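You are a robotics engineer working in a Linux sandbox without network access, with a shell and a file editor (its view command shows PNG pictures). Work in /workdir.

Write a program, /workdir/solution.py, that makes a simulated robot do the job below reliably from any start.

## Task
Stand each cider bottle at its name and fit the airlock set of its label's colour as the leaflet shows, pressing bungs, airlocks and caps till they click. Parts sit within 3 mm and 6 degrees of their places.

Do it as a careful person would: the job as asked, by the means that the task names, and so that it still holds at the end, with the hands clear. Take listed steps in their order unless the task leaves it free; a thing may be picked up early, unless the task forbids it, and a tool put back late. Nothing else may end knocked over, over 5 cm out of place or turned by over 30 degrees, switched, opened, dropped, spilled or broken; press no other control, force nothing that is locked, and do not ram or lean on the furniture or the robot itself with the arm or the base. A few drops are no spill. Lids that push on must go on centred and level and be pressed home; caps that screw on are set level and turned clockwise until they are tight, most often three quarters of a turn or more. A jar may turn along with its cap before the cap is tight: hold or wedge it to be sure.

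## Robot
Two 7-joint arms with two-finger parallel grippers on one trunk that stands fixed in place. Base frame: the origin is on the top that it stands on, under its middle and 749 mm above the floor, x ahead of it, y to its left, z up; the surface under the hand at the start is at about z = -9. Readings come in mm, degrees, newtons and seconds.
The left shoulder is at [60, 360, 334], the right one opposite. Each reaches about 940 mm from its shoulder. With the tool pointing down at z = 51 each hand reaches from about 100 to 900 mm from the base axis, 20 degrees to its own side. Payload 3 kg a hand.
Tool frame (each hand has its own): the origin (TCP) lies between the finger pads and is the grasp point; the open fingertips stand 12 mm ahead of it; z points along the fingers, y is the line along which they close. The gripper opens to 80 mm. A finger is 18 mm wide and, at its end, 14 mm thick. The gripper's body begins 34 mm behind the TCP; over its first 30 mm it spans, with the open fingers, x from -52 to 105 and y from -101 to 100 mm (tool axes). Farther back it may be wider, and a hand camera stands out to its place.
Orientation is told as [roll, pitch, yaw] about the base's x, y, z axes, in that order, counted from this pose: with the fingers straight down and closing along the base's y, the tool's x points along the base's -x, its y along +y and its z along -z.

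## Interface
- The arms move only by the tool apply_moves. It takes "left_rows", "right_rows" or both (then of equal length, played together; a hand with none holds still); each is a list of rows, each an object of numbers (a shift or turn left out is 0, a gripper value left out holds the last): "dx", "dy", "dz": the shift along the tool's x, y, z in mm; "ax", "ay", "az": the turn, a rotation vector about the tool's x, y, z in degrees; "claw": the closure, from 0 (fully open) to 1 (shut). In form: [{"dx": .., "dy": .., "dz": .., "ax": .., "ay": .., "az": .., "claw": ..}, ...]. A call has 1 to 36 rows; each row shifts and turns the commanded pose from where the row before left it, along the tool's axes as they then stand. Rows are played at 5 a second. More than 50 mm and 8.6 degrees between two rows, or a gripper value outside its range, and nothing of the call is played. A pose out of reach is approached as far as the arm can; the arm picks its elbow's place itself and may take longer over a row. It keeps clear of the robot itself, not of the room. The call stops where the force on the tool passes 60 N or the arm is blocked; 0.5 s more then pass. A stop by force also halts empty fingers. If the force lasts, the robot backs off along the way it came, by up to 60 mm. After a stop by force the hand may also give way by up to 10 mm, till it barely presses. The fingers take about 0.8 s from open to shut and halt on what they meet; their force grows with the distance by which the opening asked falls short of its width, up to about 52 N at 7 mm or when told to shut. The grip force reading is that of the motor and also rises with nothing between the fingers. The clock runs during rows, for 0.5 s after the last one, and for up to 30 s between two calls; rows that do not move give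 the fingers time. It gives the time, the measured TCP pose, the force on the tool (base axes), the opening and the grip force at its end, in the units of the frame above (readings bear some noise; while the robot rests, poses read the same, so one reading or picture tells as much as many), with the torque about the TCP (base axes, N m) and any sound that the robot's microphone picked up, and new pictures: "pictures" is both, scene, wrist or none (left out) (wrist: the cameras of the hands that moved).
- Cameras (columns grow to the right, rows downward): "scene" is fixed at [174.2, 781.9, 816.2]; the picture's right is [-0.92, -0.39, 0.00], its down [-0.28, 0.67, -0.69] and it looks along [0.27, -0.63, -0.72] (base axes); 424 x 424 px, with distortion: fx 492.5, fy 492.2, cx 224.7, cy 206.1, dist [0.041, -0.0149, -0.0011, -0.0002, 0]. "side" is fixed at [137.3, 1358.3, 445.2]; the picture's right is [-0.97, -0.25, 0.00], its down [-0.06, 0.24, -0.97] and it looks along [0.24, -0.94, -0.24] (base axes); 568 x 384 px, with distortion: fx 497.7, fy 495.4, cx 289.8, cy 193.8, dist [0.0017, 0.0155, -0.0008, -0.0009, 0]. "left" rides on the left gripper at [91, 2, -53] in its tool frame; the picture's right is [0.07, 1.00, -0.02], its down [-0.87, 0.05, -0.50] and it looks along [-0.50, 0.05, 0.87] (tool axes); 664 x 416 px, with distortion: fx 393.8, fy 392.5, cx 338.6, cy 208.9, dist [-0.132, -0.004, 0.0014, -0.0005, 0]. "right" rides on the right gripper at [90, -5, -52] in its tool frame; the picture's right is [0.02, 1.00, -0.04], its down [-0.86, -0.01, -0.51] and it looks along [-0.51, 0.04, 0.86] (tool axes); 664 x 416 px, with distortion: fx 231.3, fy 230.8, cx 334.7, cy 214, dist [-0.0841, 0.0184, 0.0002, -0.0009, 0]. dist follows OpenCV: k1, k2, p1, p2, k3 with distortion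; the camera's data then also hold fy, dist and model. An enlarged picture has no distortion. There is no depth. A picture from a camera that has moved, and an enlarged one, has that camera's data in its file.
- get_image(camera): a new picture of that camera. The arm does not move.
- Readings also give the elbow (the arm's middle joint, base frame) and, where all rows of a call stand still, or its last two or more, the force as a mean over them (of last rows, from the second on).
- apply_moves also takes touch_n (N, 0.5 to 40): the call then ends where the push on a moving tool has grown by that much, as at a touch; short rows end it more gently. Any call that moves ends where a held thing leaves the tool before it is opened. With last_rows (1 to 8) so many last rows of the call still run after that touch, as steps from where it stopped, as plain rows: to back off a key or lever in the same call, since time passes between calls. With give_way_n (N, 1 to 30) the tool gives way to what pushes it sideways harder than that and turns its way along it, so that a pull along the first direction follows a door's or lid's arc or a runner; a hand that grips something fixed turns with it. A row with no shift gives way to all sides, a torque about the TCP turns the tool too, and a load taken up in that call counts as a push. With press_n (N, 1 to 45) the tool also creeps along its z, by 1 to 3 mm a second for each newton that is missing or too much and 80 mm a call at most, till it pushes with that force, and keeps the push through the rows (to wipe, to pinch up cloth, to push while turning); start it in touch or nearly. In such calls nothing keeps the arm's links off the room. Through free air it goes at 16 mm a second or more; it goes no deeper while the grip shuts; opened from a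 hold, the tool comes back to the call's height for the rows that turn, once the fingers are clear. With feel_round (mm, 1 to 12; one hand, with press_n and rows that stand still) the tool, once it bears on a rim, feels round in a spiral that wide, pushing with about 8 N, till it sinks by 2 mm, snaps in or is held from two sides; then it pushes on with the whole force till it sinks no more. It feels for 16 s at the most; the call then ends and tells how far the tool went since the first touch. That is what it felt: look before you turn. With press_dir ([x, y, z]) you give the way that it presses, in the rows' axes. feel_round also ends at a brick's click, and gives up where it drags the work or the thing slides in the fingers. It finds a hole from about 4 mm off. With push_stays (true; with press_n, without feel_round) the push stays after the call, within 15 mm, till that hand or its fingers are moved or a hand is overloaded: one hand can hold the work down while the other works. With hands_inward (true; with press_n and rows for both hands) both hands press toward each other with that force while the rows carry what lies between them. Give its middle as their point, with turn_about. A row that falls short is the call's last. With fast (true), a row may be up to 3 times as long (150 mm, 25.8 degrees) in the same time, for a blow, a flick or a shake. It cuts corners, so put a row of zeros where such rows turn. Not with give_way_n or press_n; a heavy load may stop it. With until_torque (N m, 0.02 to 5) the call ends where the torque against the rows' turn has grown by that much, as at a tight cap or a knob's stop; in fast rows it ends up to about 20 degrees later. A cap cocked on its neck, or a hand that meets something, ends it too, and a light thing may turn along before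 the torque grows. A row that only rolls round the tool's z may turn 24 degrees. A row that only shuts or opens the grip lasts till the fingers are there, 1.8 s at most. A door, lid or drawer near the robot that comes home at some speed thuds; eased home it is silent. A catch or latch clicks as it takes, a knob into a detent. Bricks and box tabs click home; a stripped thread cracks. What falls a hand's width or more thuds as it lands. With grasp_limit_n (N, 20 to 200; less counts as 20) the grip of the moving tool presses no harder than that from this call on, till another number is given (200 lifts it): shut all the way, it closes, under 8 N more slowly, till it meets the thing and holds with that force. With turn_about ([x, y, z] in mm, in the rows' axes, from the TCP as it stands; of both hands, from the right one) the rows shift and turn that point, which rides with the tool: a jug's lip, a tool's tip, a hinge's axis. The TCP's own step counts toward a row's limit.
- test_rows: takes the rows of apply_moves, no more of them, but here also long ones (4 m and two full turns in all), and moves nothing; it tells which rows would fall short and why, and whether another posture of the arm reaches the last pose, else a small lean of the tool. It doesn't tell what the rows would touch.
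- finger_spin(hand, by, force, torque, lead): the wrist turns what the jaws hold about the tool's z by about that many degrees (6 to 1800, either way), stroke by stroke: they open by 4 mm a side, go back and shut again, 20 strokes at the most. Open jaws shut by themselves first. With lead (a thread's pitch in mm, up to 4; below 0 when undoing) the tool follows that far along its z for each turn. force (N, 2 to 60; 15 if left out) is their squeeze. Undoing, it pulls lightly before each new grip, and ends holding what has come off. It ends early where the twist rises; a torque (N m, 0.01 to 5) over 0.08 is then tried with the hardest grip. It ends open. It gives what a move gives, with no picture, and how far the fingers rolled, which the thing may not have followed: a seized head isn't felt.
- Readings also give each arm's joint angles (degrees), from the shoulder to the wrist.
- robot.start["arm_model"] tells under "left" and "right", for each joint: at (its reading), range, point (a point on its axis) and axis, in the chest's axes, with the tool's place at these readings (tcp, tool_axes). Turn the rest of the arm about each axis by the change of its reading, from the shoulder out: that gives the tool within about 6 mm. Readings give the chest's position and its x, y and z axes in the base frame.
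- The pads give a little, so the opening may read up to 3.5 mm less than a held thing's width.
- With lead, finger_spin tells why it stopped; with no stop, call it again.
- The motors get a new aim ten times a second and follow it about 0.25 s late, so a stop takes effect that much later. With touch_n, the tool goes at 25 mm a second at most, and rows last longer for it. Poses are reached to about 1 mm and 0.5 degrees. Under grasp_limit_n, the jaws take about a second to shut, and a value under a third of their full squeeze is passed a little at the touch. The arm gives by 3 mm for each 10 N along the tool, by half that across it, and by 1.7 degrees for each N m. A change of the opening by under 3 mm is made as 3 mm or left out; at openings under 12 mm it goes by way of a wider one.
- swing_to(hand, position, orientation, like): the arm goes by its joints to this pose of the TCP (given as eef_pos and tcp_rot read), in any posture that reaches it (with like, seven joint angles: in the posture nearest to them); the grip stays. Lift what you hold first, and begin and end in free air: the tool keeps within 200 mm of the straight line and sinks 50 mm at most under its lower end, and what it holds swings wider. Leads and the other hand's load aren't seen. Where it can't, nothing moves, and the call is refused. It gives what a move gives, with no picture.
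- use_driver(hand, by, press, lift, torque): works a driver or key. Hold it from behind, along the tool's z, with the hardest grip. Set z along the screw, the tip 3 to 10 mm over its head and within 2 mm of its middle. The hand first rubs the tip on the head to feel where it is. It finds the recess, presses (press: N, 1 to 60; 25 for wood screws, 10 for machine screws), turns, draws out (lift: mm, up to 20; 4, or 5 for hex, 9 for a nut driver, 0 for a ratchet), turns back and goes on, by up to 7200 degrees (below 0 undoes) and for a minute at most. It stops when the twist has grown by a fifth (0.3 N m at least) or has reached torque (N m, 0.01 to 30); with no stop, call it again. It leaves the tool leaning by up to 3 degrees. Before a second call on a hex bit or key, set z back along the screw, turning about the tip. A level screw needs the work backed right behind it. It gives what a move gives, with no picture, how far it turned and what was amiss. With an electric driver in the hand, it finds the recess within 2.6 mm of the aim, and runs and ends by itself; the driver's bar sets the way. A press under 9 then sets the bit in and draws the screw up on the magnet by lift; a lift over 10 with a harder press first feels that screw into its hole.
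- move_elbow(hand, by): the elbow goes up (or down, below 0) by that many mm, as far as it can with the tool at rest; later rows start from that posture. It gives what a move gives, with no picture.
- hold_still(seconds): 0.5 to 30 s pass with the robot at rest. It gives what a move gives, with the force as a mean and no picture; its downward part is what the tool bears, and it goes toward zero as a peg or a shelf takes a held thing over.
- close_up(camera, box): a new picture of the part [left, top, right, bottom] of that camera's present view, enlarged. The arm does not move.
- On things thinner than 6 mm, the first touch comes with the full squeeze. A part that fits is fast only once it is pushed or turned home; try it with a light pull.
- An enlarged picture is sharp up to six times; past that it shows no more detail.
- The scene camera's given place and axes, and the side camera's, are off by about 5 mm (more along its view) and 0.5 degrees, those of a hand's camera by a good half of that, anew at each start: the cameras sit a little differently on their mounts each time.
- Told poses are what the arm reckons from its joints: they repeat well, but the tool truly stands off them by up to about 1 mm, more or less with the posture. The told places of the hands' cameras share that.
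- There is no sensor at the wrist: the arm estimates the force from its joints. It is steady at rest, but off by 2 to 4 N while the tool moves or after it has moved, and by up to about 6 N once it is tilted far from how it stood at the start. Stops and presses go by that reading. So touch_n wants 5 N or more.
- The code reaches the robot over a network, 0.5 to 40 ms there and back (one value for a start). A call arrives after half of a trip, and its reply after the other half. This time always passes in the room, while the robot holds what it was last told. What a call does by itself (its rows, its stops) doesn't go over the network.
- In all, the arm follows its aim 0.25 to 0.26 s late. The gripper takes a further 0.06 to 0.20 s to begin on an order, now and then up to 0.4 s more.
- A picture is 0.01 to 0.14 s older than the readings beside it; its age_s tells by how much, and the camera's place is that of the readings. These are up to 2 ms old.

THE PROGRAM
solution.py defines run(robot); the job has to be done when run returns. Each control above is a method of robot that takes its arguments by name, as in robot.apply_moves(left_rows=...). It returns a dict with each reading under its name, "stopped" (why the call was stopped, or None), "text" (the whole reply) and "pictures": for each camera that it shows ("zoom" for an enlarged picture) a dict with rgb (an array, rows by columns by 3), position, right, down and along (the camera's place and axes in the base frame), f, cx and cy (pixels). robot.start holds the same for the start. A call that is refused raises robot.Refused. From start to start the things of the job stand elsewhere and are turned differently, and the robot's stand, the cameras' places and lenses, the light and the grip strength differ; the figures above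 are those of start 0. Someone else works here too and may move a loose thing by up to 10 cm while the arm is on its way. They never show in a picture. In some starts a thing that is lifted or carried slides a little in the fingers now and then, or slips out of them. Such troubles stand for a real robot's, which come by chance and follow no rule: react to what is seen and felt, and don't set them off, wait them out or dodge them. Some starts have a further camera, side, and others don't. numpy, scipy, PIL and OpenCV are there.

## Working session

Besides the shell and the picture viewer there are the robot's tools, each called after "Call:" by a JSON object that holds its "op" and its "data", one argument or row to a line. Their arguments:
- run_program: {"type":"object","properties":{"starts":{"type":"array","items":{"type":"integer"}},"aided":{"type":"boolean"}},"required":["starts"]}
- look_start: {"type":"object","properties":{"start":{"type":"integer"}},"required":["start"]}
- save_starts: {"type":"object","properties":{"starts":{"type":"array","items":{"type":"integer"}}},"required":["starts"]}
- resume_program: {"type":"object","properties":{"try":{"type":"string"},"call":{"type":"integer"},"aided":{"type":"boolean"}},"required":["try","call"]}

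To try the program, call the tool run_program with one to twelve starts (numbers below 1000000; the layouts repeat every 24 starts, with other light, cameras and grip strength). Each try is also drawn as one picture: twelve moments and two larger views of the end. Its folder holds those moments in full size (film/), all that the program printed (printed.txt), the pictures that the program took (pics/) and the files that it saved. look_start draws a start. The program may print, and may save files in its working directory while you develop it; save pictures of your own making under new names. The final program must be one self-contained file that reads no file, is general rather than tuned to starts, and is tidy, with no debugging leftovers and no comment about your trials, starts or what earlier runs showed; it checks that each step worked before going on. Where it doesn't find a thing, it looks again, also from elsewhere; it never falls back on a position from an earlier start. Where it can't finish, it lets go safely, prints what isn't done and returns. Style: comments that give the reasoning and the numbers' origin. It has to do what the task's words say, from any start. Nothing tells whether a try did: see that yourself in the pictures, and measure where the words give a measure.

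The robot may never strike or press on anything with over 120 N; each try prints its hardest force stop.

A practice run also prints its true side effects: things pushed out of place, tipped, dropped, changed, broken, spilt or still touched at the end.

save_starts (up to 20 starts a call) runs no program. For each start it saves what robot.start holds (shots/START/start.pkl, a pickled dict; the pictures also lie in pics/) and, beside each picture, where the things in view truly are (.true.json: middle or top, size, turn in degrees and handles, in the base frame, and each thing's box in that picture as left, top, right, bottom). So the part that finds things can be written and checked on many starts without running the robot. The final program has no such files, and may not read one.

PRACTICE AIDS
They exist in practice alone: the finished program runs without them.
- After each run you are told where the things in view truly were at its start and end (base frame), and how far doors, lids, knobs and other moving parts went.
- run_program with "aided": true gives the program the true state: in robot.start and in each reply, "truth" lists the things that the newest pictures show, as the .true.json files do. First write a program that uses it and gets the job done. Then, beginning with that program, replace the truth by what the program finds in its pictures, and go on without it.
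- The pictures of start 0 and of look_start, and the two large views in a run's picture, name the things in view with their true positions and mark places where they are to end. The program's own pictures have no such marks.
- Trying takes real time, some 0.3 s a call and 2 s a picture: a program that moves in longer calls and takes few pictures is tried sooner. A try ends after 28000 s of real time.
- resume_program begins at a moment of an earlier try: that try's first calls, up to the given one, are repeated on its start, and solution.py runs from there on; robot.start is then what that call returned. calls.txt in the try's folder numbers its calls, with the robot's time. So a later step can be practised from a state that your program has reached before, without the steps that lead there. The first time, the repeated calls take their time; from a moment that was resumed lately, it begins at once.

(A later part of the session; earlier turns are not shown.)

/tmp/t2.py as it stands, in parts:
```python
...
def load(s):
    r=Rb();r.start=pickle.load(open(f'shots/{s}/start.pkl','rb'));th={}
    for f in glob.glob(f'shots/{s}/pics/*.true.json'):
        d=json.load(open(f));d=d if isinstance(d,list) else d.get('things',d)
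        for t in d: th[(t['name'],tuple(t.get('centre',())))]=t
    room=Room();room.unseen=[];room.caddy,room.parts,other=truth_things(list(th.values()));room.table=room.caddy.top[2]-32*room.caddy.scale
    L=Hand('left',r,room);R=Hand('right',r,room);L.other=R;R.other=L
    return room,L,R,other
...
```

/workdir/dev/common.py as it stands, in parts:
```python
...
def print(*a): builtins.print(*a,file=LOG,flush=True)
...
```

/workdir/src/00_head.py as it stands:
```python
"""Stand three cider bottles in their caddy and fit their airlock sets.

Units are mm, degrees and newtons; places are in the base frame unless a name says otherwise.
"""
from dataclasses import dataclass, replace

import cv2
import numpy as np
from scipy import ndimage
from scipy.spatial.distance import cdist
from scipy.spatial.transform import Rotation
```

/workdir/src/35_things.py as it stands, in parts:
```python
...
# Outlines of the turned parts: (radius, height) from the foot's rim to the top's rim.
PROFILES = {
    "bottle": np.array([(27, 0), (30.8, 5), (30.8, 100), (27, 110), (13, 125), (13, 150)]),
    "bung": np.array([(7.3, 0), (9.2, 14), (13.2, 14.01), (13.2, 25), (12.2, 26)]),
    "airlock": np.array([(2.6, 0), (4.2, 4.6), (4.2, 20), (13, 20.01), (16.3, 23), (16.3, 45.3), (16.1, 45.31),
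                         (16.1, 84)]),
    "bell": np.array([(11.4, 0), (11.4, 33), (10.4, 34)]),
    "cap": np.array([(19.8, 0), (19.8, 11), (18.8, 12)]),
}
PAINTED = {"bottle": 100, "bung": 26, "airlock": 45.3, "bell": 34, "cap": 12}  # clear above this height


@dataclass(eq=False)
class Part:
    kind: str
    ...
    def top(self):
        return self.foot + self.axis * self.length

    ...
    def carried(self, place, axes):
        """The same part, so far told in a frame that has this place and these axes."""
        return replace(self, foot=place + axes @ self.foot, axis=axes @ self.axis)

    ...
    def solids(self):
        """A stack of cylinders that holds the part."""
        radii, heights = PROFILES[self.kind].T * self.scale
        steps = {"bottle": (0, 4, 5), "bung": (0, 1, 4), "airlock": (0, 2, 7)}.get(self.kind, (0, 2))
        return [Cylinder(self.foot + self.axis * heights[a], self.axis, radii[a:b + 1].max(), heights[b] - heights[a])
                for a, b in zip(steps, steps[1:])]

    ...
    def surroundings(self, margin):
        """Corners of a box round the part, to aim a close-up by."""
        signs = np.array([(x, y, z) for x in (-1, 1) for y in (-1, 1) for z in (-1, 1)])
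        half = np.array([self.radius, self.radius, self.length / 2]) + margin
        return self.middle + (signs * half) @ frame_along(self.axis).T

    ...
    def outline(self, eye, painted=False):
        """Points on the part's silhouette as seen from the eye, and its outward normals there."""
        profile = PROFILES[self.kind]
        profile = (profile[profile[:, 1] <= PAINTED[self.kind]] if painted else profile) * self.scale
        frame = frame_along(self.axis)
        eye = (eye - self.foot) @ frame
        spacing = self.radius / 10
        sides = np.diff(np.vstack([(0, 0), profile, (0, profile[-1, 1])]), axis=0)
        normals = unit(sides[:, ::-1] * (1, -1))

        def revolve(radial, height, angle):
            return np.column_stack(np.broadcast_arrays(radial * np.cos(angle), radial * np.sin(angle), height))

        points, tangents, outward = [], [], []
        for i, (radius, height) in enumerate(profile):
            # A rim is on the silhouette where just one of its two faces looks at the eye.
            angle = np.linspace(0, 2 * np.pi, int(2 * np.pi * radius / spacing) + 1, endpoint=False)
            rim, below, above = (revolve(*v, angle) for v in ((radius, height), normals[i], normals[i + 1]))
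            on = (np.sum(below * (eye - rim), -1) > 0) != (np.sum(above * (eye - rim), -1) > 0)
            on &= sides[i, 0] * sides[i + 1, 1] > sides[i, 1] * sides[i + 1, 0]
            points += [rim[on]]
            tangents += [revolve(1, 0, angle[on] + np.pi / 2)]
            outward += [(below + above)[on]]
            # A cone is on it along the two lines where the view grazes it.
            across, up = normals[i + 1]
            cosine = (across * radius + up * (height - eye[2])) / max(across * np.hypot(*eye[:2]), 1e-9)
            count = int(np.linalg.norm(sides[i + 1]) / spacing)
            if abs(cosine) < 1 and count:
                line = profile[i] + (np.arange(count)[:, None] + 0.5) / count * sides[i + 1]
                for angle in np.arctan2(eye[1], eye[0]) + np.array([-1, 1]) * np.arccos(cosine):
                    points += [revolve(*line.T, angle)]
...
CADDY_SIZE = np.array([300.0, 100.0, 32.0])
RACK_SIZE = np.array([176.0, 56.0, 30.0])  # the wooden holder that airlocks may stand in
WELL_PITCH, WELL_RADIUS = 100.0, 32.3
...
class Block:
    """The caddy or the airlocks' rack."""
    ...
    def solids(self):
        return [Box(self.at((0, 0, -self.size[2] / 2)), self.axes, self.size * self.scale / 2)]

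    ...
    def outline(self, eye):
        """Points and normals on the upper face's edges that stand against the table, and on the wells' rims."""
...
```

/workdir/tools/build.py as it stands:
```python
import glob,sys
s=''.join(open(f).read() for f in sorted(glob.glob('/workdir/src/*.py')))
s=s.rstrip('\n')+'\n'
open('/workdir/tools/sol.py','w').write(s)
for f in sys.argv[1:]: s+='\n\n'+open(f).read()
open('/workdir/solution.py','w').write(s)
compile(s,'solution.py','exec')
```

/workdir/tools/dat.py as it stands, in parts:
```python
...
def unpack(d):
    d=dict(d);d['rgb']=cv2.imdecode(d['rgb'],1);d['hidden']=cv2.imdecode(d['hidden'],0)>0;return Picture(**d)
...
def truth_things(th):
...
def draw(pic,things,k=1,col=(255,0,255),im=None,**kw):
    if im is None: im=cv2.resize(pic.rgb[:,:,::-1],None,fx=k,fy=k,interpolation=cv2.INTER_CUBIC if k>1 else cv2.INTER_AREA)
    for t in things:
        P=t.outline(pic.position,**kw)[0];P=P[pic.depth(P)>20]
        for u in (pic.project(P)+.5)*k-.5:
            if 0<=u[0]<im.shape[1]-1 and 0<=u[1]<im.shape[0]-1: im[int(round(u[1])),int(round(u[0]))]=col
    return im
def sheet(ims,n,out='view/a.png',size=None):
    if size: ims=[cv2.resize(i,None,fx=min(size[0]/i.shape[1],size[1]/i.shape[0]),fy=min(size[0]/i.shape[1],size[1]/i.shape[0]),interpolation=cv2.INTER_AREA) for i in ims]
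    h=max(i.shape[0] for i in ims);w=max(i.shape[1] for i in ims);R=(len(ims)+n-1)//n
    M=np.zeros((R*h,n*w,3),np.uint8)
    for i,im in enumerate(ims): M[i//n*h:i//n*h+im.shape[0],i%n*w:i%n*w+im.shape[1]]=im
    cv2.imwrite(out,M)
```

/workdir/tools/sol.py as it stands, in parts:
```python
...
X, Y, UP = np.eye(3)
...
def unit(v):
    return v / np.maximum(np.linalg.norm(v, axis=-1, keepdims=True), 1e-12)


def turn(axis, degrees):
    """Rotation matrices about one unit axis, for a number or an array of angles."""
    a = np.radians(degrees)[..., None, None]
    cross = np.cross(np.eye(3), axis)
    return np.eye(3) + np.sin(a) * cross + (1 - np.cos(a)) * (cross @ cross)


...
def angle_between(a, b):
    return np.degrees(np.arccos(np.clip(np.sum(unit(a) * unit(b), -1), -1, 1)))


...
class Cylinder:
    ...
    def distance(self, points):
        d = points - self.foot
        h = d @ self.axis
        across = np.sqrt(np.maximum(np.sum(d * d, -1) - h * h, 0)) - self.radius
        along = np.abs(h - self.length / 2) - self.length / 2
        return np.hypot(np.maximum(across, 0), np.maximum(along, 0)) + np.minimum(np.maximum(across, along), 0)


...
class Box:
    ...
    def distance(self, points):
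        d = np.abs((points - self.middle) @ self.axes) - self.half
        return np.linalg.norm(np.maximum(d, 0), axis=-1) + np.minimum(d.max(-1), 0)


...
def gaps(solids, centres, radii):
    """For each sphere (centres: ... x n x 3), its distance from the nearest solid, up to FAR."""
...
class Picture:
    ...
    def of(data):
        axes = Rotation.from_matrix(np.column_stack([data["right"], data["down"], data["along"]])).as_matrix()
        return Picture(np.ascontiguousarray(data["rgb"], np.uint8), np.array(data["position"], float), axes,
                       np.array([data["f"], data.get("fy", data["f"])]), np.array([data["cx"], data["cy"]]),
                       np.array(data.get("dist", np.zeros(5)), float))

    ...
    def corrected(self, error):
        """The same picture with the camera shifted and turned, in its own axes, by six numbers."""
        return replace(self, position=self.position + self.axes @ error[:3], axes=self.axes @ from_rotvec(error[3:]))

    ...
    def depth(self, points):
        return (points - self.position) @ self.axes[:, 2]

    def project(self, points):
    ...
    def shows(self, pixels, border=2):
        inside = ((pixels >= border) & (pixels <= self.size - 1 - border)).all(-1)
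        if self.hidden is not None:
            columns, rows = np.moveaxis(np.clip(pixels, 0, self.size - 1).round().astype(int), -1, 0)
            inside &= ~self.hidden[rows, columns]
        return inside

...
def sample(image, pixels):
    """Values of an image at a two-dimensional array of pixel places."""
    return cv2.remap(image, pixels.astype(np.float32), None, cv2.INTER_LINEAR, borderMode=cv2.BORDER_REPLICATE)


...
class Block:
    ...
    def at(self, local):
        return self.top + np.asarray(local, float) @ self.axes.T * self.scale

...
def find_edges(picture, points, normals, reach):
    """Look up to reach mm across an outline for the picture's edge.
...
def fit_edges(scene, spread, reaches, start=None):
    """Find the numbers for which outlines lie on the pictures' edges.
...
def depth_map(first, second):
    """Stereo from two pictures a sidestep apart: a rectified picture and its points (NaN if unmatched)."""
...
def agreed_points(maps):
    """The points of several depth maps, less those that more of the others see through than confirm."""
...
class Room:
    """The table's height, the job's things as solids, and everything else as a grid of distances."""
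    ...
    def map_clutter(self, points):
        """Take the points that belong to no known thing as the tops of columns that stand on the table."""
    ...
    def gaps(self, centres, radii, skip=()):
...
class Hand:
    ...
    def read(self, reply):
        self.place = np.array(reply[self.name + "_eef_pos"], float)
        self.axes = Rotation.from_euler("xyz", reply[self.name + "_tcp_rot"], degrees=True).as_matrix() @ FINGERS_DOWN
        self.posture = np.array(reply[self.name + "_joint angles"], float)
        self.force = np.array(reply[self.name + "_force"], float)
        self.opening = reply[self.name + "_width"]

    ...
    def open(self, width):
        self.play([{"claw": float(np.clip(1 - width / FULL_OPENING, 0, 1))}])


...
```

View /workdir/view/a.png

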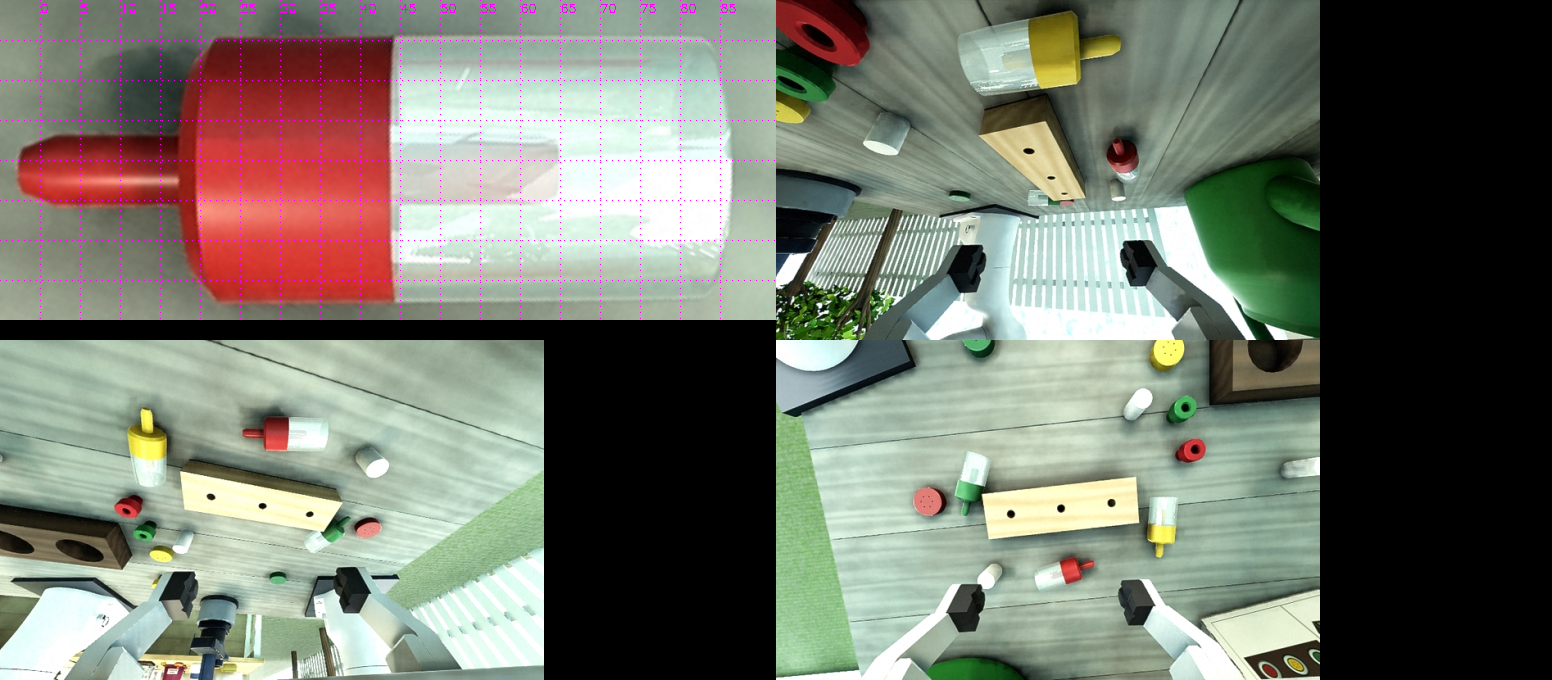

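```bash
cd /workdir && python3 - <<'EOF'
p='/workdir/src/35_things.py';s=open(p).read()
old=s[s.index("PROFILES = {"):s.index("@dataclass(eq=False)\nclass Part")]
new='''PROFILES = {
    "bottle": np.array([(27, 0), (30.5, 5), (30.9, 34), (30.9, 82), (30.5, 92), (29, 102), (25, 110), (16, 123),
                        (14.6, 129), (14.6, 143), (15.8, 144.5), (15.8, 149), (15, 150)]),
    "bung": np.array([(8.5, 0), (10.1, 9), (10.1, 13.99), (14, 14), (14, 25), (13, 26)]),
    "airlock": np.array([(2.8, 0), (4.3, 4.5), (4.3, 20), (13, 20.01), (16.5, 23.5), (16.5, 46), (16.5, 84)]),
    "bell": np.array([(10.5, 0), (11.4, 1), (11.4, 33), (10.4, 34)]),
    "cap": np.array([(19.8, 0), (19.8, 11), (18.8, 12)]),
}
PAINTED = {"bottle": 102, "airlock": 46}  # clear above this height
BORDERS = {"bottle": (34, 82), "airlock": (46,)}  # heights at which the colour changes


'''
s=s.replace(old,new)
s=s.replace('''{"bottle": (0, 4, 5), "bung": (0, 1, 4), "airlock": (0, 2, 7)}.get(self.kind, (0, 2))''','''(0, *{"bottle": (6, 7), "bung": (2,), "airlock": (2,)}.get(self.kind, ()), len(radii) - 1)''')
s=s.replace("PAINTED[self.kind]] if","PAINTED.get(self.kind, np.inf)] if")
s=s.replace('''            on &= sides[i, 0] * sides[i + 1, 1] > sides[i, 1] * sides[i + 1, 0]
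''','''            on &= sides[i, 0] * sides[i + 1, 1] > sides[i, 1] * sides[i + 1, 0]
            if not painted and PROFILES[self.kind][i, 1] in BORDERS.get(self.kind, ()):
                on = np.sum(below * (eye - rim), -1) > 0
''')
open(p,'w').write(s)
EOF
python3 tools/build.py; cat > /tmp/t8.py <<'EOF'
import sys;sys.path.insert(0,'tools')
from dat import *
C,err=pickle.load(open('data/cal0.pkl','rb'));s=C.scale;table=C.top[2]-32*s
D=pickle.load(open('data/p0.pkl','rb'))
np.set_printoptions(precision=2,suppress=True,linewidth=200)
for name in dict.fromkeys(d[0] for d in D):
    V=[d for d in D if d[0]==name];pics=[unpack(d[3]).corrected(err[int(d[1]=='right')]) for d in V]
    if name=='rack':
        S=pickle.load(open('data/v0.pkl','rb'));pics+=[unpack(z).corrected(err[int(h=='right')]) for h,z in S['zoom']]
        best=[]
        for L in(176,180,184):
          for W in(54,56,58):
            sc=lambda n:[(q,Block(np.array([L,W,30.]),np.array([410,-150,21.])+n[:3],77+n[3],s)) for q in pics]
            n,ag=fit_edges(sc,[20,20,10,10],(15,10,6,3,2,1.5));best.append((round(ag,2),L,W,(n+(410,-150,21-table,77)).round(1).tolist()))
        print(sorted(best)[-3:]);continue
    p=Part(**V[0][2]);p.scale=s
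    sc=lambda n:[(q.carried(sh,np.eye(3)),replace(p,foot=p.foot+n[:3],axis=turn(UP,n[3])@p.axis)) for q,sh in zip(pics,n[4:].reshape(-1,3))]
    n,ag=fit_edges(sc,[5,5,5,5]+[.3]*3*len(pics),(4,2.5,1.5,1,1));q=sc(n)[0][1]
    res={}
    for pic,_ in sc(n):
        P,N=q.outline(pic.position);P2,px,nr,dis=find_edges(pic,P,N,1.2)
        N=N[cdist(P2,P).argmin(1)];sg=np.sign(np.sum((pic.project(P2+.1*N)-pic.project(P2))*nr,1))
        m=np.sum((px-pic.project(P2))*nr,1)*sg;h=(P2-q.foot)@q.axis/s;H=PROFILES[p.kind][:,1]
        for mm,hh,nn,d in zip(m,h,N,dis):
            if d>.4:
                i=np.abs(H-hh).argmin();key=f'{H[i]:.0f}{"z" if abs(nn@q.axis)>.5 else "r"}' if abs(H[i]-hh)<.02 else f'{H[np.searchsorted(H,hh)-1]:.0f}~'
                res.setdefault(key,[]).append(mm)
    print(name,n[:4],'z',round(q.foot[2]-table,2),'ag',round(ag,2),' '.join(f'{k}:{np.median(v):+.2f}' for k,v in res.items() if len(v)>5))
EOF
python3 /tmp/t8.py
```

```text
green bottle [ 0.01 -0.09  0.86  0.  ] z 0.64 ag 0.63 0z:+0.07 5r:+0.51 5~:+0.24 34r:-0.14 34~:+0.14 82r:+0.07 82~:+0.38 92~:+0.35 102~:+0.20 110~:-0.24 123~:-0.21 129~:+0.10 150z:+0.08 92r:+0.04 102r:+0.03 149r:+0.05
red bottle [-0.64  0.47  0.84  0.  ] z 0.63 ag 0.64 0z:+0.13 5r:-0.18 5~:-0.45 34r:-0.30 34~:+0.23 82r:+0.67 82~:+0.04 92~:+0.14 102~:+0.05 110~:-0.10 123~:+0.11 129~:+0.50 144r:+0.27 144~:-0.23 150z:+0.03 92r:-0.05 102r:-0.11
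red bung [ 0.23 -0.06 -0.08  0.  ] z 0.09 ag 0.99 0z:-0.01 0r:-0.08 0~:-0.04 14z:+0.03 14r:-0.00 14~:+0.01 25r:+0.00 25~:-0.01 26z:+0.01 25z:-0.04
yellow cap [ 0.31 -0.48  0.21  0.  ] z 0.31 ag 1.0 0r:-0.00 0z:-0.01 0~:+0.03 11r:+0.01 11z:+0.01 12z:-0.02
white bell [-1.    0.28  0.82  0.  ] z 1.03 ag 0.96 0z:-0.03 1z:-0.03 1r:-0.02 1~:+0.01 33r:-0.02 33~:-0.01 34z:-0.01 33z:-0.00
red airlock [-1.51  1.98  1.25  0.4 ] z 17.29 ag 0.75 24r:-0.34 24~:+0.00 46r:-0.00 46~:-0.04 84r:-0.06 84z:-0.13 0z:-0.73 0~:-0.01 4~:+0.11 20~:-1.11
green cap [-0.81 -0.11  0.49  0.  ] z 0.59 ag 1.0 0z:-0.05 0r:-0.02 0~:-0.10 11r:-0.01 11z:-0.00 12z:-0.04
yellow bung [-0.86  0.27  0.76  0.  ] z 0.93 ag 0.99 0z:-0.05 0r:-0.11 0~:-0.04 14z:+0.01 14r:-0.02 14~:-0.00 25z:-0.03 25r:-0.02 25~:-0.01 26z:-0.02
[(np.float64(0.62), 180, 58, [402.7, -150.3, 30.4, 76.6]), (np.float64(0.62), 184, 54, [401.0, -147.9, 30.2, 76.5]), (np.float64(0.64), 184, 58, [403.2, -148.3, 30.4, 76.6])]
```

```bash
cd /workdir && cat > /tmp/t9.py <<'EOF'
import sys;sys.path.insert(0,'tools')
from dat import *
C,err=pickle.load(open('data/cal0.pkl','rb'));s=C.scale;table=C.top[2]-32*s
D=pickle.load(open('data/p0.pkl','rb'))
np.set_printoptions(precision=2,suppress=True,linewidth=200)
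V=[d for d in D if d[0]=='red airlock'];pics=[unpack(d[3]).corrected(err[1]) for d in V];p=Part(**V[0][2]);p.scale=s;p.foot+=(-1.5,2,1.2)
def cost(v):
    PROFILES['airlock']=np.array([(v[0],0),(v[1],v[2]),(v[1],v[3]),(v[4],v[3]+.01),(16.5,v[5]),(16.5,v[6]),(16.5,v[7])]);BORDERS['airlock']=(v[6],)
    sc=lambda n:[(q.carried(sh,np.eye(3)),replace(p,foot=p.foot+n[:3],axis=turn(UP,n[3])@p.axis)) for q,sh in zip(pics,n[4:].reshape(-1,3))]
    n,ag=fit_edges(sc,[5,5,5,5]+[.3]*3*len(pics),(2.5,1.5,1));c=[]
    for pic,q in sc(n):
        P2,px,nr,dis=find_edges(pic,*q.outline(pic.position),1.5);m=np.sum((px-pic.project(P2))*nr,1);c+=list((np.minimum(np.abs(m),1))[dis>.3])
    return np.mean(c),ag,sc(n)
v=np.array([2.8,4.4,4.5,20,13,23.5,45.3,83.4]);b=cost(v)[0]
for st in(.8,.4,.2,.1):
    for i in range(8):
        for d in(st,-st):
            w=v.copy();w[i]+=d;c=cost(w)[0]
            if c<b: b,v=c,w
c,ag,sc=cost(v);print(v,c,ag)
ims=[draw(pic,[q],1) for pic,q in sc]
pics=[unpack(d[3]).corrected(err[1]) for d in D if d[0] in('rack',)];S=pickle.load(open('data/v0.pkl','rb'));pics+=[unpack(z).corrected(err[int(h=='right')]) for h,z in S['zoom']]
class B2(Block):
    def take_along(a,b,P): return b.at((P-a.top)@a.axes/a.scale*b.size/a.size)
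sc=lambda n:[(q,B2(np.array([184+n[4],56+n[5],30.]),np.array([402,-149,21.])+n[:3],77+n[3],s)) for q in pics]
n,ag=fit_edges(sc,[20,20,10,10,10,10],(8,6,3,2,1.5));print(sc(n)[0][1],ag,table)
sheet(ims,4,size=(400,250))
EOF
python3 /tmp/t9.py
```

```text
[ 3.3  4.4  5.  21.3 12.9 24.7 45.6 82.8] 0.1347778116334662 0.8762886597938144
B2(size=array([181.97,  59.94,  30.  ]), top=array([ 403.69, -149.56,   21.22]), yaw=np.float64(76.50126884503847), scale=np.float64(0.9879260666112571)) 0.6747474747474748 -9.038052996512143
```

```bash
cd /workdir && python3 - <<'EOF'
p='/workdir/src/35_things.py';s=open(p).read()
s=s.replace("[(2.8, 0), (4.3, 4.5), (4.3, 20), (13, 20.01), (16.5, 23.5), (16.5, 46), (16.5, 84)]","[(3.3, 0), (4.4, 5), (4.4, 21.29), (12.9, 21.3), (16.5, 24.7), (16.5, 45.6), (16.5, 83.3)]").replace('"airlock": 46}','"airlock": 45.6}').replace('"airlock": (46,)','"airlock": (45.6,)').replace("[176.0, 56.0, 30.0]","[181.0, 60.0, 30.0]")
open(p,'w').write(s)
EOF
python3 tools/build.py; cat > /tmp/t10.py <<'EOF'
import sys;sys.path.insert(0,'tools');sys.path.insert(0,'/tmp')
from dat import *
from t2 import load
np.set_printoptions(precision=2,suppress=True,linewidth=200)
st={};tabs=[]
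for s in [i for i in range(24) if i!=4]:
    room,L,R,_=load(s)
    for h in(L,R):
        pic=Picture.of(h.robot.start['pictures'][h.name]);g=np.stack(np.meshgrid(np.arange(200,550,10.),np.arange(-400,400,10.),[room.table]),-1).reshape(1,-1,3)
        px=pic.project(g);ok=pic.shows(px)&(pic.depth(g)>50)
        if ok.sum()<50: continue
        tab=np.median(sample(pic.rgb,px)[ok],0);tabs.append(tab)
        for p in room.parts:
            P=p.top+X*p.radius*.65*(p.kind!='bell') if p.kind in('bung','cap','bell') else p.foot+p.axis*(35 if p.kind=='airlock' else 95)
            if p.kind=='airlock' and p.axis[2]>.5: continue
            u=pic.project(P[None,None])
            if pic.shows(u,30).all() and u[0,0,1]<250: st.setdefault(str(p),[]).append(sample(pic.rgb,u)[0,0]/tab)
print('table',np.percentile(tabs,(0,10,50,90,100),axis=0).tolist())
for k,v in sorted(st.items()):
    v=np.array(v);print(k,len(v),np.median(v,0),'R/G',np.percentile(v[:,0]/v[:,1],(10,50,90)),'B/G',np.percentile(v[:,2]/v[:,1],(10,50,90)),'G',np.percentile(v[:,1],(10,50,90)))
ims=[]
for s in (1,2,7,8,9,10,11,12,13,14,15,16,17,18,19,20,21,22,23,3):
    ims.append(pickle.load(open(f'shots/{s}/start.pkl','rb'))['pictures']['scene']['rgb'][:,:,::-1])
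sheet(ims,5,size=(300,220))
EOF
python3 /tmp/t10.py
```

```text
table [[84.0, 87.0, 79.5], [106.4, 106.2, 98.8], [124.0, 135.5, 122.0], [147.0, 169.4, 155.4], [201.0, 225.0, 190.0]]
green airlock 14 [0.57 0.95 0.66] R/G [0.49 0.6  0.93] B/G [0.64 0.72 1.07] G [0.84 0.95 1.38]
green bottle 1 [1.36 1.33 1.19] R/G [1.02 1.02 1.02] B/G [0.9 0.9 0.9] G [1.33 1.33 1.33]
green bung 2 [0.52 1.02 0.58] R/G [0.48 0.51 0.54] B/G [0.55 0.57 0.6 ] G [0.98 1.02 1.06]
green cap 2 [0.38 0.88 0.55] R/G [0.43 0.44 0.45] B/G [0.59 0.63 0.68] G [0.79 0.88 0.96]
red airlock 17 [1.22 0.42 0.51] R/G [1.06 2.21 3.62] B/G [1.01 1.1  1.21] G [0.33 0.42 1.26]
red bottle 4 [0.9  0.86 0.89] R/G [1.02 1.13 2.97] B/G [0.93 1.04 1.13] G [0.29 0.86 0.89]
red bung 7 [1.11 0.35 0.37] R/G [2.37 3.55 4.18] B/G [1.03 1.08 1.19] G [0.26 0.35 0.5 ]
red cap 1 [1.33 0.38 0.36] R/G [3.5 3.5 3.5] B/G [0.95 0.95 0.95] G [0.38 0.38 0.38]
white bell 25 [1.79 1.67 1.81] R/G [1.02 1.05 1.11] B/G [1.04 1.07 1.13] G [1.27 1.67 2.18]
yellow airlock 18 [1.66 1.49 0.79] R/G [1.01 1.11 1.19] B/G [0.39 0.52 0.96] G [1.32 1.49 1.73]
yellow bottle 7 [1.21 1.15 0.83] R/G [0.98 1.03 1.07] B/G [0.71 0.74 0.86] G [1.   1.15 1.55]
yellow bung 1 [1.77 1.46 0.48] R/G [1.21 1.21 1.21] B/G [0.33 0.33 0.33] G [1.46 1.46 1.46]
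yellow cap 2 [1.88 1.68 0.73] R/G [1.12 1.12 1.13] B/G [0.43 0.43 0.44] G [1.64 1.68 1.71]
```

View /workdir/view/a.png

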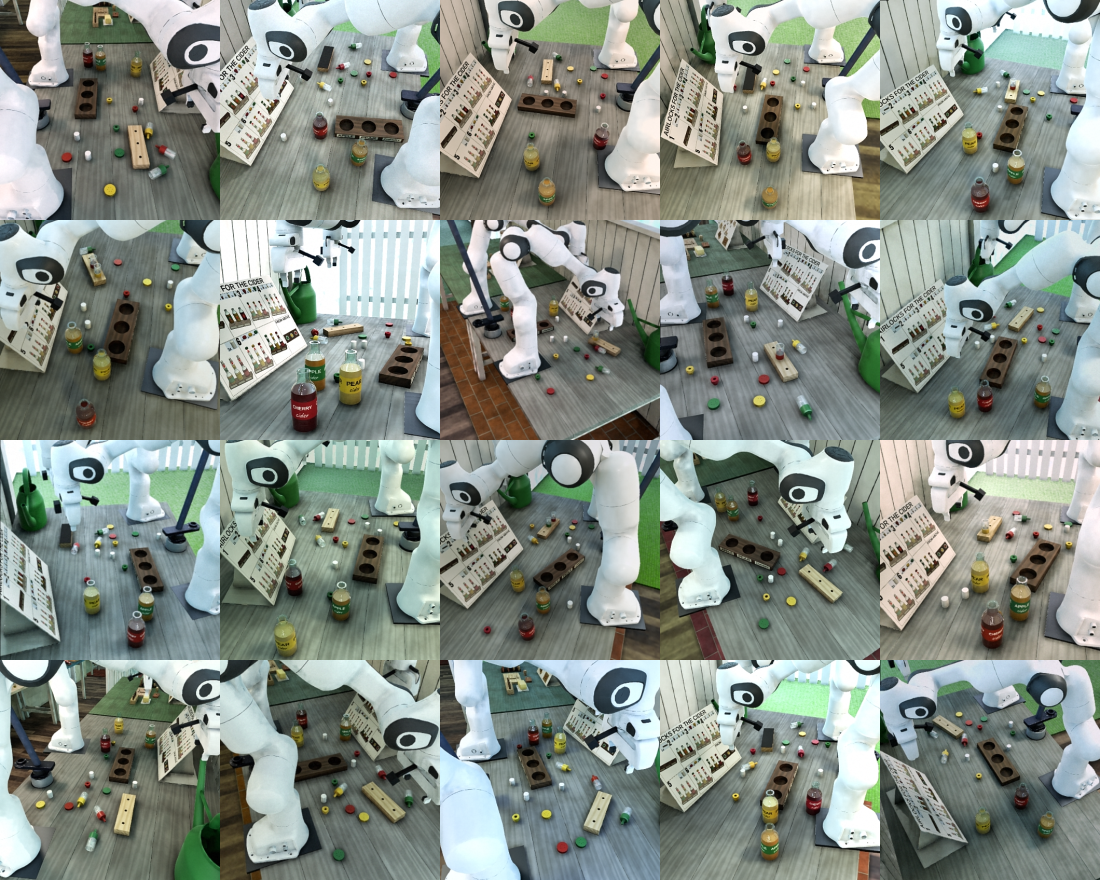

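```bash
cd /workdir && cat > src/50_find.py <<'EOF'

# ---------------------------------------------------------------------------------------------
# Finding things
# ---------------------------------------------------------------------------------------------

COLOURS = ("green", "yellow", "red")
WORKPLACE = np.array([(-60.0, -780), (860, 780)])  # the corners of what the hands can reach of the table


def tint(rgb, colour):
    """How much pixels are of the colour: a part's own come out about 1 higher than the grey table's."""
    r, g, b = np.moveaxis(rgb.astype(np.float32), -1, 0)
    if colour == "white":
        return np.log(np.minimum(np.minimum(r, g), b) + 10) / np.log(1.5)
    if colour == "red":
        lead = (r - np.maximum(g, b)) / 0.35
    elif colour == "green":
        lead = (g - np.maximum(r, b)) / 0.2
    elif colour == "yellow":
        lead = (np.minimum(r, g) - np.abs(r - g) / 2 - b) / 0.3
    else:  # any cider or label
        lead = (np.maximum(r, g) - b) / 0.2
    return np.clip(lead / (np.maximum(r, g) + 20) - 0.15, 0, 1)


def contrast(part, pictures, shifts=np.zeros((1, 3)), blur=1.5):
    """For each shift of the part, how much more of its colour lies just inside its outline than outside."""
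    colour = "cider" if part.kind == "bottle" else part.colour
    total, weight = np.zeros(len(shifts)), np.full(len(shifts), 0.01)
    for picture in pictures:
        depth = picture.depth(part.middle)
        if depth > 30 and picture.shows(picture.project(part.surroundings(0))).any():
            points, normals = (array[::2] for array in part.outline(picture.position, painted=True))
            step = max(blur, part.radius / 8, 1.3 * depth / picture.focal[0])
            inner, outer = (picture.project(points + shifts[:, None] + k * step * normals) for k in (-1, 1))
            seen = picture.shows(outer) / step / len(points)
            rise = tint(sample(picture.rgb, inner), colour) - tint(sample(picture.rgb, outer), colour)
            total += np.sum(rise.clip(-1, 1) * seen, 1)
            weight += np.sum(seen, 1)
    return total / weight


def level_grid(corners, step, z=0.0):
    (x0, y0), (x1, y1) = corners
    return np.stack(np.meshgrid(np.arange(x0, x1 + 0.1, step), np.arange(y0, y1 + 0.1, step), z, indexing="ij"), -1)[:, :, 0]


def colour_spots(room, pictures, colour, corners, count):
    """The free places on the table where the pictures, laid over each other, show a spot of the colour."""
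    height, size = (70, 18) if colour == "cider" else (20, 8)
    grid = level_grid(corners, 4, room.table + height)
    total, weight = np.zeros((2,) + grid.shape[:2])
    for picture in pictures:
        pixels = picture.project(grid)
        seen = picture.shows(pixels) * (picture.depth(grid) > 30) * unit(picture.position - grid)[..., 2] ** 6
        values = tint(sample(picture.rgb, pixels), colour)
        near, far = (ndimage.gaussian_filter(values * seen, s / 4) / (ndimage.gaussian_filter(seen, s / 4) + 1e-6)
                     for s in (size, 3 * size))
        total += (near - far) * seen
        weight += seen
    spots = total / (weight + 0.01)
    peaks = (spots == ndimage.maximum_filter(spots, size + 1)) & (spots > 0.1)
    places = grid[peaks][np.argsort(-spots[peaks])]
    return places[room.gaps(places, 0.0, skip=[room.rack, room.caddy]) > 3][:count] - height * UP


def resting_poses(part, spot, room):
    """The ways in which the part can rest with its coloured body over this spot of the table."""
    def pose(axis, middle_height):
        middle = {"airlock": 33 * part.scale}.get(part.kind, part.length / 2)
        return replace(part, axis=axis, foot=spot + UP * middle_height(middle) - axis * middle)

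    if part.kind != "airlock":
        yield pose(UP, lambda middle: middle)
    if part.kind == "airlock" and room.rack and gaps(room.rack.solids(), spot[None] + 10 * UP, 0.0)[0] < 0:
        yield pose(UP, lambda middle: middle + (RACK_SIZE[2] - SUNK["airlock"]) * part.scale)
    elif part.kind == "airlock":
        for axis in turn(UP, np.arange(0, 360, 20.0)) @ X:
            yield pose(axis, lambda middle: part.radius)


def best_match(poses, pictures, reach):
    """Of these poses, each shifted level by up to reach mm, the one with the best contrast: (contrast, pose)."""
    def shifted(pose, reach):
        shifts = level_grid([(-reach, -reach), (reach, reach)], reach / 3).reshape(-1, 3)
        scores = contrast(pose, pictures, shifts, blur=max(1.5, reach / 4))
        return scores.max(), replace(pose, foot=pose.foot + shifts[scores.argmax()])

    def turned(pose, angle):
        rotation, pivot = turn(UP, angle), pose.foot + 0.4 * pose.length * pose.axis
        return pose.carried(pivot - rotation @ pivot, rotation)

    rough = sorted((shifted(pose, reach) for pose in poses), key=lambda match: -match[0])[:3]
    fine = [shifted(turned(pose, angle), reach / 4) for _, pose in rough
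            for angle in ((0.0,) if abs(pose.axis[2]) > 0.9 else (-7.0, 0.0, 7.0))]
    return max(fine, key=lambda match: match[0])


def nearest_views(pictures, spot, count=6):
    seen = [picture for picture in pictures if picture.depth(spot) > 30 and picture.shows(picture.project(spot))]
    return sorted(seen, key=lambda picture: np.linalg.norm(picture.position - spot) ** 2 / picture.focal[0])[:count]


def find_parts(room, pictures, wanted, corners):
    """Look for parts of one colour. Gives for each its contrast and pose, or None."""
    spots = colour_spots(room, pictures, wanted[0].colour, corners, len(wanted) + 5)
    kinds = {part.kind: part for part in wanted}
    matches = [{kind: best_match(resting_poses(part, spot, room), nearest_views(pictures, spot), 12)
                for kind, part in kinds.items()} for spot in spots]
    scores = np.array([[match[part.kind][0] for match in matches] for part in wanted])
    chosen = dict(zip(*linear_sum_assignment(-scores)))
    return [matches[chosen[i]][part.kind] if i in chosen else None for i, part in enumerate(wanted)], scores


def label_tints(bottle, pictures):
    """How much the bottle's label is of each of the colours."""
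    normals = turn(UP, np.arange(0, 360, 10.0)) @ X
    heights = np.linspace(*BORDERS["bottle"], 10)[1:-1] * bottle.scale
    points = bottle.foot + heights[:, None, None] * UP + bottle.radius * normals
    total, weight = np.zeros(3), 1e-6
    for picture in pictures:
        pixels = picture.project(points)
        facing = np.sum(unit(picture.position - points) * normals, -1).clip(0) ** 2
        facing *= picture.shows(pixels) * (picture.depth(points) > 30)
        total += [np.sum(tint(sample(picture.rgb, pixels), colour) * facing) for colour in COLOURS]
        weight += facing.sum()
    return total / weight


def find_block(room, points, pictures, size, scale):
    """Find the caddy or the rack as a patch of its size and height, then fit it to the pictures."""
    heights = points[:, 2] - room.table
    edges = [np.arange(low, high + 1, 5.0) for low, high in WORKPLACE.T]

    def counts(which):
        return np.histogram2d(*points[which, :2].T, edges)[0].astype(np.float32)

    grid = level_grid(WORKPLACE + [[2.5], [-2.5]], 5, room.table + 15)
    raised = (counts((heights > 16) & (heights < 100)) - 0.5 * counts(heights < 16)) / (counts(heights < 100) + 0.1)
    raised[room.gaps(grid, 0.0, skip=room.parts) < 15] = -0.5
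    offsets = level_grid([(-180, -180), (180, 180)], 5)
    best = (-np.inf, None)
    for yaw in np.arange(0, 180, 4.0):
        outside = Box(np.zeros(3), turn(UP, yaw), size * scale / 2).distance(offsets)
        scores = cv2.filter2D(raised, -1, (outside < 0) - 0.5 * ((outside > 5) & (outside < 20)))
        cell = np.unravel_index(scores.argmax(), scores.shape)
        block = Block(size, grid[cell] + (size[2] * scale - 15) * UP, yaw, scale)
        best = max(best, (scores[cell], block), key=lambda match: match[0])
    return fit_block(best[1], nearest_views(pictures, best[1].top, 10), (14, 10, 6, 4, 3))

EOF
cat >> src/40_fit.py <<'EOF'

def fit_block(block, pictures, reaches):
    """The block moved on the table to where the pictures show it, and how well they agree."""
    def scene(numbers):
        return [(picture, replace(block, top=block.top + numbers[:3], yaw=block.yaw + numbers[3]))
                for picture in pictures]

    numbers, agreement = fit_edges(scene, [reaches[0], reaches[0], 0.5, reaches[0] / 2], reaches)
    return scene(numbers)[0][1], agreement

EOF
python3 - <<'EOF'
p='/workdir/src/00_head.py';s=open(p).read()
s=s.replace("from scipy.spatial.distance","from scipy.optimize import linear_sum_assignment\nfrom scipy.spatial.distance");open(p,'w').write(s)
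p='/workdir/src/35_things.py';s=open(p).read()
s=s.replace('''# heights at which the colour changes
''','''# heights at which the colour changes
SUNK = {"bottle": 24, "bung": 14, "airlock": 21.3, "bell": 53, "cap": 9}  # how deep it sits in what takes it
''');open(p,'w').write(s)
EOF
python3 tools/build.py; cat > /tmp/t11.py <<'EOF'
import sys;sys.path.insert(0,'tools')
from dat import *
np.set_printoptions(precision=2,suppress=True,linewidth=200)
for s in map(int,sys.argv[1:]):
    D=pickle.load(open(f'data/v{s}.pkl','rb'));t=time.time();TC,TP,_=truth_things(list(D['truth'].values()))
    pairs=[(h,unpack(a),unpack(b)) for h,a,b in D['survey']];Z=[(h,unpack(z)) for h,z in D['zoom']]
    P=agreed_points([depth_map(a,b) for h,a,b in pairs]);pics=[]
    for n in('left','right'):
        g=np.median(np.vstack([z.rgb.reshape(-1,3) for h,z in Z if h==n]),0);g=g.max()/g
        pics+=[replace(p,rgb=(p.rgb*g).clip(0,255).astype(np.uint8)) for p in[a for h,a,b in pairs if h==n]+[z for h,z in Z if h==n]]
    room=Room();room.table=np.median(P[np.abs(P[:,2])<40,2]);room.map_clutter(P)
    room.caddy,ag=find_block(room,P,pics,CADDY_SIZE,.97);print('caddy',room.caddy.top-TC.top,(room.caddy.yaw-TC.yaw+90)%180-90,round(ag,2),time.time()-t)
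    room.caddy=TC;k=TC.scale;room.table=TC.top[2]-32*k
    room.rack,ag=find_block(room,P,pics,RACK_SIZE,k);print('rack',room.rack.top,room.rack.yaw,ag,time.time()-t)
    room.map_clutter(P[P[:,2]>200])
    def rep(sc,p):
        q=min([q for q in TP if q.kind==p.kind and (q.colour==p.colour or p.kind=='bottle')],key=lambda q:np.linalg.norm(q.middle-p.middle))
        return f'{p} {sc:.2f} err {np.linalg.norm(q.middle-p.middle):.0f} {angle_between(q.axis,p.axis):.0f}'
    b=Part('bottle','',X,UP,k)
    for spot in colour_spots(room,pics,'cider',WORKPLACE,7):
        sc,p=best_match(resting_poses(b,spot,room),nearest_views(pics,spot),24);print('   ',rep(sc,p),label_tints(p,pics))
    room.parts=[q for q in TP if q.kind=='bottle']
    for col in COLOURS+('white',):
        w=[Part(kd,col,X,UP,k) for kd in(('bung','airlock','cap') if col!='white' else ('bell',)*3)]
        found,sc=find_parts(room,pics,w,WORKPLACE);print([rep(*f) for f in found],(sc[:,:4] if col!='white' else sc[0]).round(2).tolist());room.parts+=[f[1] for f in found]
    print(time.time()-t)
EOF
python3 /tmp/t11.py 0 5 6
```

```text
caddy [  69.23 -394.52    0.28] -4.3359376993053615 0.3 4.906042575836182
rack [ 405.09 -136.39   21.62] 74.88151550949833 0.4506517690875233 5.165709972381592
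     bottle 0.31 err 618 0 [0.   0.18 0.35]
     bottle 0.82 err 3 0 [0.   0.94 0.36]
     bottle 0.73 err 4 0 [0.67 0.06 0.01]
     bottle 0.14 err 548 0 [0.   0.17 0.38]
     bottle 0.13 err 496 0 [0.   0.14 0.31]
     bottle 0.06 err 372 0 [0.47 0.   0.  ]
     bottle 0.14 err 398 0 [0.   0.06 0.05]
['green bung 0.66 err 4 0', 'green airlock 0.50 err 6 3', 'green cap 0.56 err 6 0'] [[0.66, 0.25, 0.2, 0.11], [0.34, 0.5, 0.3, 0.17], [0.29, 0.28, 0.56, 0.08]]
['yellow bung 0.50 err 7 0', 'yellow airlock 0.39 err 4 2', 'yellow cap 0.71 err 4 0'] [[0.5, 0.24, 0.26, 0.09], [0.31, 0.28, 0.39, 0.1], [0.29, 0.71, 0.32, 0.08]]
['red bung 0.65 err 4 0', 'red airlock 0.57 err 6 1', 'red cap 0.74 err 6 0'] [[0.31, 0.65, 0.18, 0.1], [0.57, 0.32, 0.28, 0.1], [0.35, 0.3, 0.74, 0.1]]
['white bell 0.31 err 196 0', 'white bell 0.29 err 197 0', 'white bell 0.28 err 109 0'] [0.21, 0.31, 0.29, 0.22, 0.28, 0.25, 0.25, 0.19]
15.952723741531372
caddy [-0.76  2.01 -2.14] 0.015612839097798314 0.9 5.040446519851685
rack [ 707.3  -758.16   21.67] 88.93728707674202 0.18834080717488788 5.2565882205963135
     bottle 0.86 err 3 0 [0.69 0.05 0.  ]
     bottle 0.86 err 3 0 [0.   0.9  0.38]
     bottle 0.11 err 621 0 [0.44 0.02 0.24]
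     bottle 0.09 err 379 0 [0.   0.   0.67]
     bottle 0.13 err 308 0 [0.   0.   0.39]
     bottle 0.19 err 602 0 [0.   0.   0.31]
     bottle 0.18 err 259 0 [0.  0.  0.1]
['green bung 0.84 err 1 0', 'green airlock 0.53 err 2 178', 'green cap 0.77 err 2 0'] [[0.84, 0.25, 0.4, 0.2], [0.29, 0.29, 0.53, 0.17], [0.26, 0.77, 0.23, 0.14]]
['yellow bung 0.70 err 3 0', 'yellow airlock 0.14 err 34 90', 'yellow cap 0.59 err 2 0'] [[0.7, 0.2, 0.25, 0.08], [0.3, 0.2, 0.14, 0.07], [0.28, 0.59, 0.12, 0.05]]
['red bung 0.89 err 2 0', 'red airlock 0.75 err 3 180', 'red cap 0.80 err 2 0'] [[0.89, 0.36, 0.33, 0.12], [0.4, 0.75, 0.32, 0.14], [0.26, 0.44, 0.8, 0.12]]
['white bell 0.46 err 147 0', 'white bell 0.49 err 364 0', 'white bell 0.94 err 2 0'] [0.46, 0.28, 0.14, 0.39, 0.34, 0.49, 0.94, 0.21]
14.539345979690552
caddy [ 2.78  5.71 -2.19] -0.5876987022824949 0.44 4.878110647201538
rack [868.59 105.95  28.07] -1.0919132244723049 0.28851540616246496 5.098877906799316
     bottle 0.73 err 3 0 [0.56 0.09 0.04]
     bottle 0.69 err 2 0 [0.   0.91 0.44]
     bottle 0.22 err 409 0 [0.   0.   0.42]
     bottle 0.17 err 343 0 [0.   0.13 0.26]
     bottle 0.22 err 195 0 [0.   0.   0.47]
     bottle 0.19 err 256 0 [0.   0.01 0.07]
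     bottle 0.23 err 297 0 [0.   0.   0.55]
['green bung 0.52 err 3 0', 'green airlock 0.19 err 284 90', 'green cap 0.52 err 4 0'] [[0.52, 0.21, 0.15, 0.17], [0.3, 0.29, 0.16, 0.18], [0.24, 0.52, 0.13, 0.15]]
['yellow bung 0.56 err 1 0', 'yellow airlock 0.52 err 2 178', 'yellow cap 0.40 err 2 0'] [[0.44, 0.56, 0.18], [0.52, 0.25, 0.21], [0.38, 0.24, 0.4]]
['red bung 0.69 err 2 0', 'red airlock 0.64 err 1 180', 'red cap 0.78 err 2 0'] [[0.69, 0.37, 0.28, 0.1], [0.36, 0.64, 0.27, 0.11], [0.3, 0.44, 0.78, 0.21]]
['white bell 0.45 err 481 0', 'white bell 0.46 err 441 0', 'white bell 0.43 err 165 0'] [0.28, 0.45, 0.43, 0.28, 0.27, 0.41, 0.46, 0.35]
14.508121490478516
```

```bash
cd /workdir && cat > /tmp/t12.py <<'EOF'
import sys;sys.path.insert(0,'tools')
from dat import *
ims=[]
for s in map(int,sys.argv[1:]):
    D=pickle.load(open(f'data/v{s}.pkl','rb'));TC,TP,_=truth_things(list(D['truth'].values()))
    pairs=[(h,unpack(a),unpack(b)) for h,a,b in D['survey']];Z=[(h,unpack(z)) for h,z in D['zoom']]
    P=agreed_points([depth_map(a,b) for h,a,b in pairs]);pics=[]
    for n in('left','right'):
        g=np.median(np.vstack([z.rgb.reshape(-1,3) for h,z in Z if h==n]),0);g=g.max()/g
        pics+=[replace(p,rgb=(p.rgb*g).clip(0,255).astype(np.uint8)) for p in[a for h,a,b in pairs if h==n]+[z for h,z in Z if h==n]]
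    table=np.median(P[np.abs(P[:,2])<40,2])
    for hh in(25,70):
        grid=level_grid(WORKPLACE,3,table+hh);T=0;W=1e-3
        for p in pics:
            px=p.project(grid);seen=(p.shows(px)*(p.depth(grid)>30)*unit(p.position-grid)[...,2]**6)[...,None];T=T+sample(p.rgb,px)*seen;W=W+seen
        ims.append((T/W).astype(np.uint8)[::-1,::-1,::-1])
    e=[np.arange(l,h+1,5.) for l,h in WORKPLACE.T];k=P[:,2]<100
    H=np.histogram2d(*P[k,:2].T,e,weights=P[k,2]-table+10)[0]/(np.histogram2d(*P[k,:2].T,e)[0]+1e-6)
    ims.append(cv2.resize(cv2.applyColorMap(np.clip(H*5,0,255).astype(np.uint8),cv2.COLORMAP_TURBO)[::-1,::-1],ims[-1].shape[1::-1]))
sheet(ims,3)
EOF
python3 /tmp/t12.py 0 6
```

```text
(no output)
```

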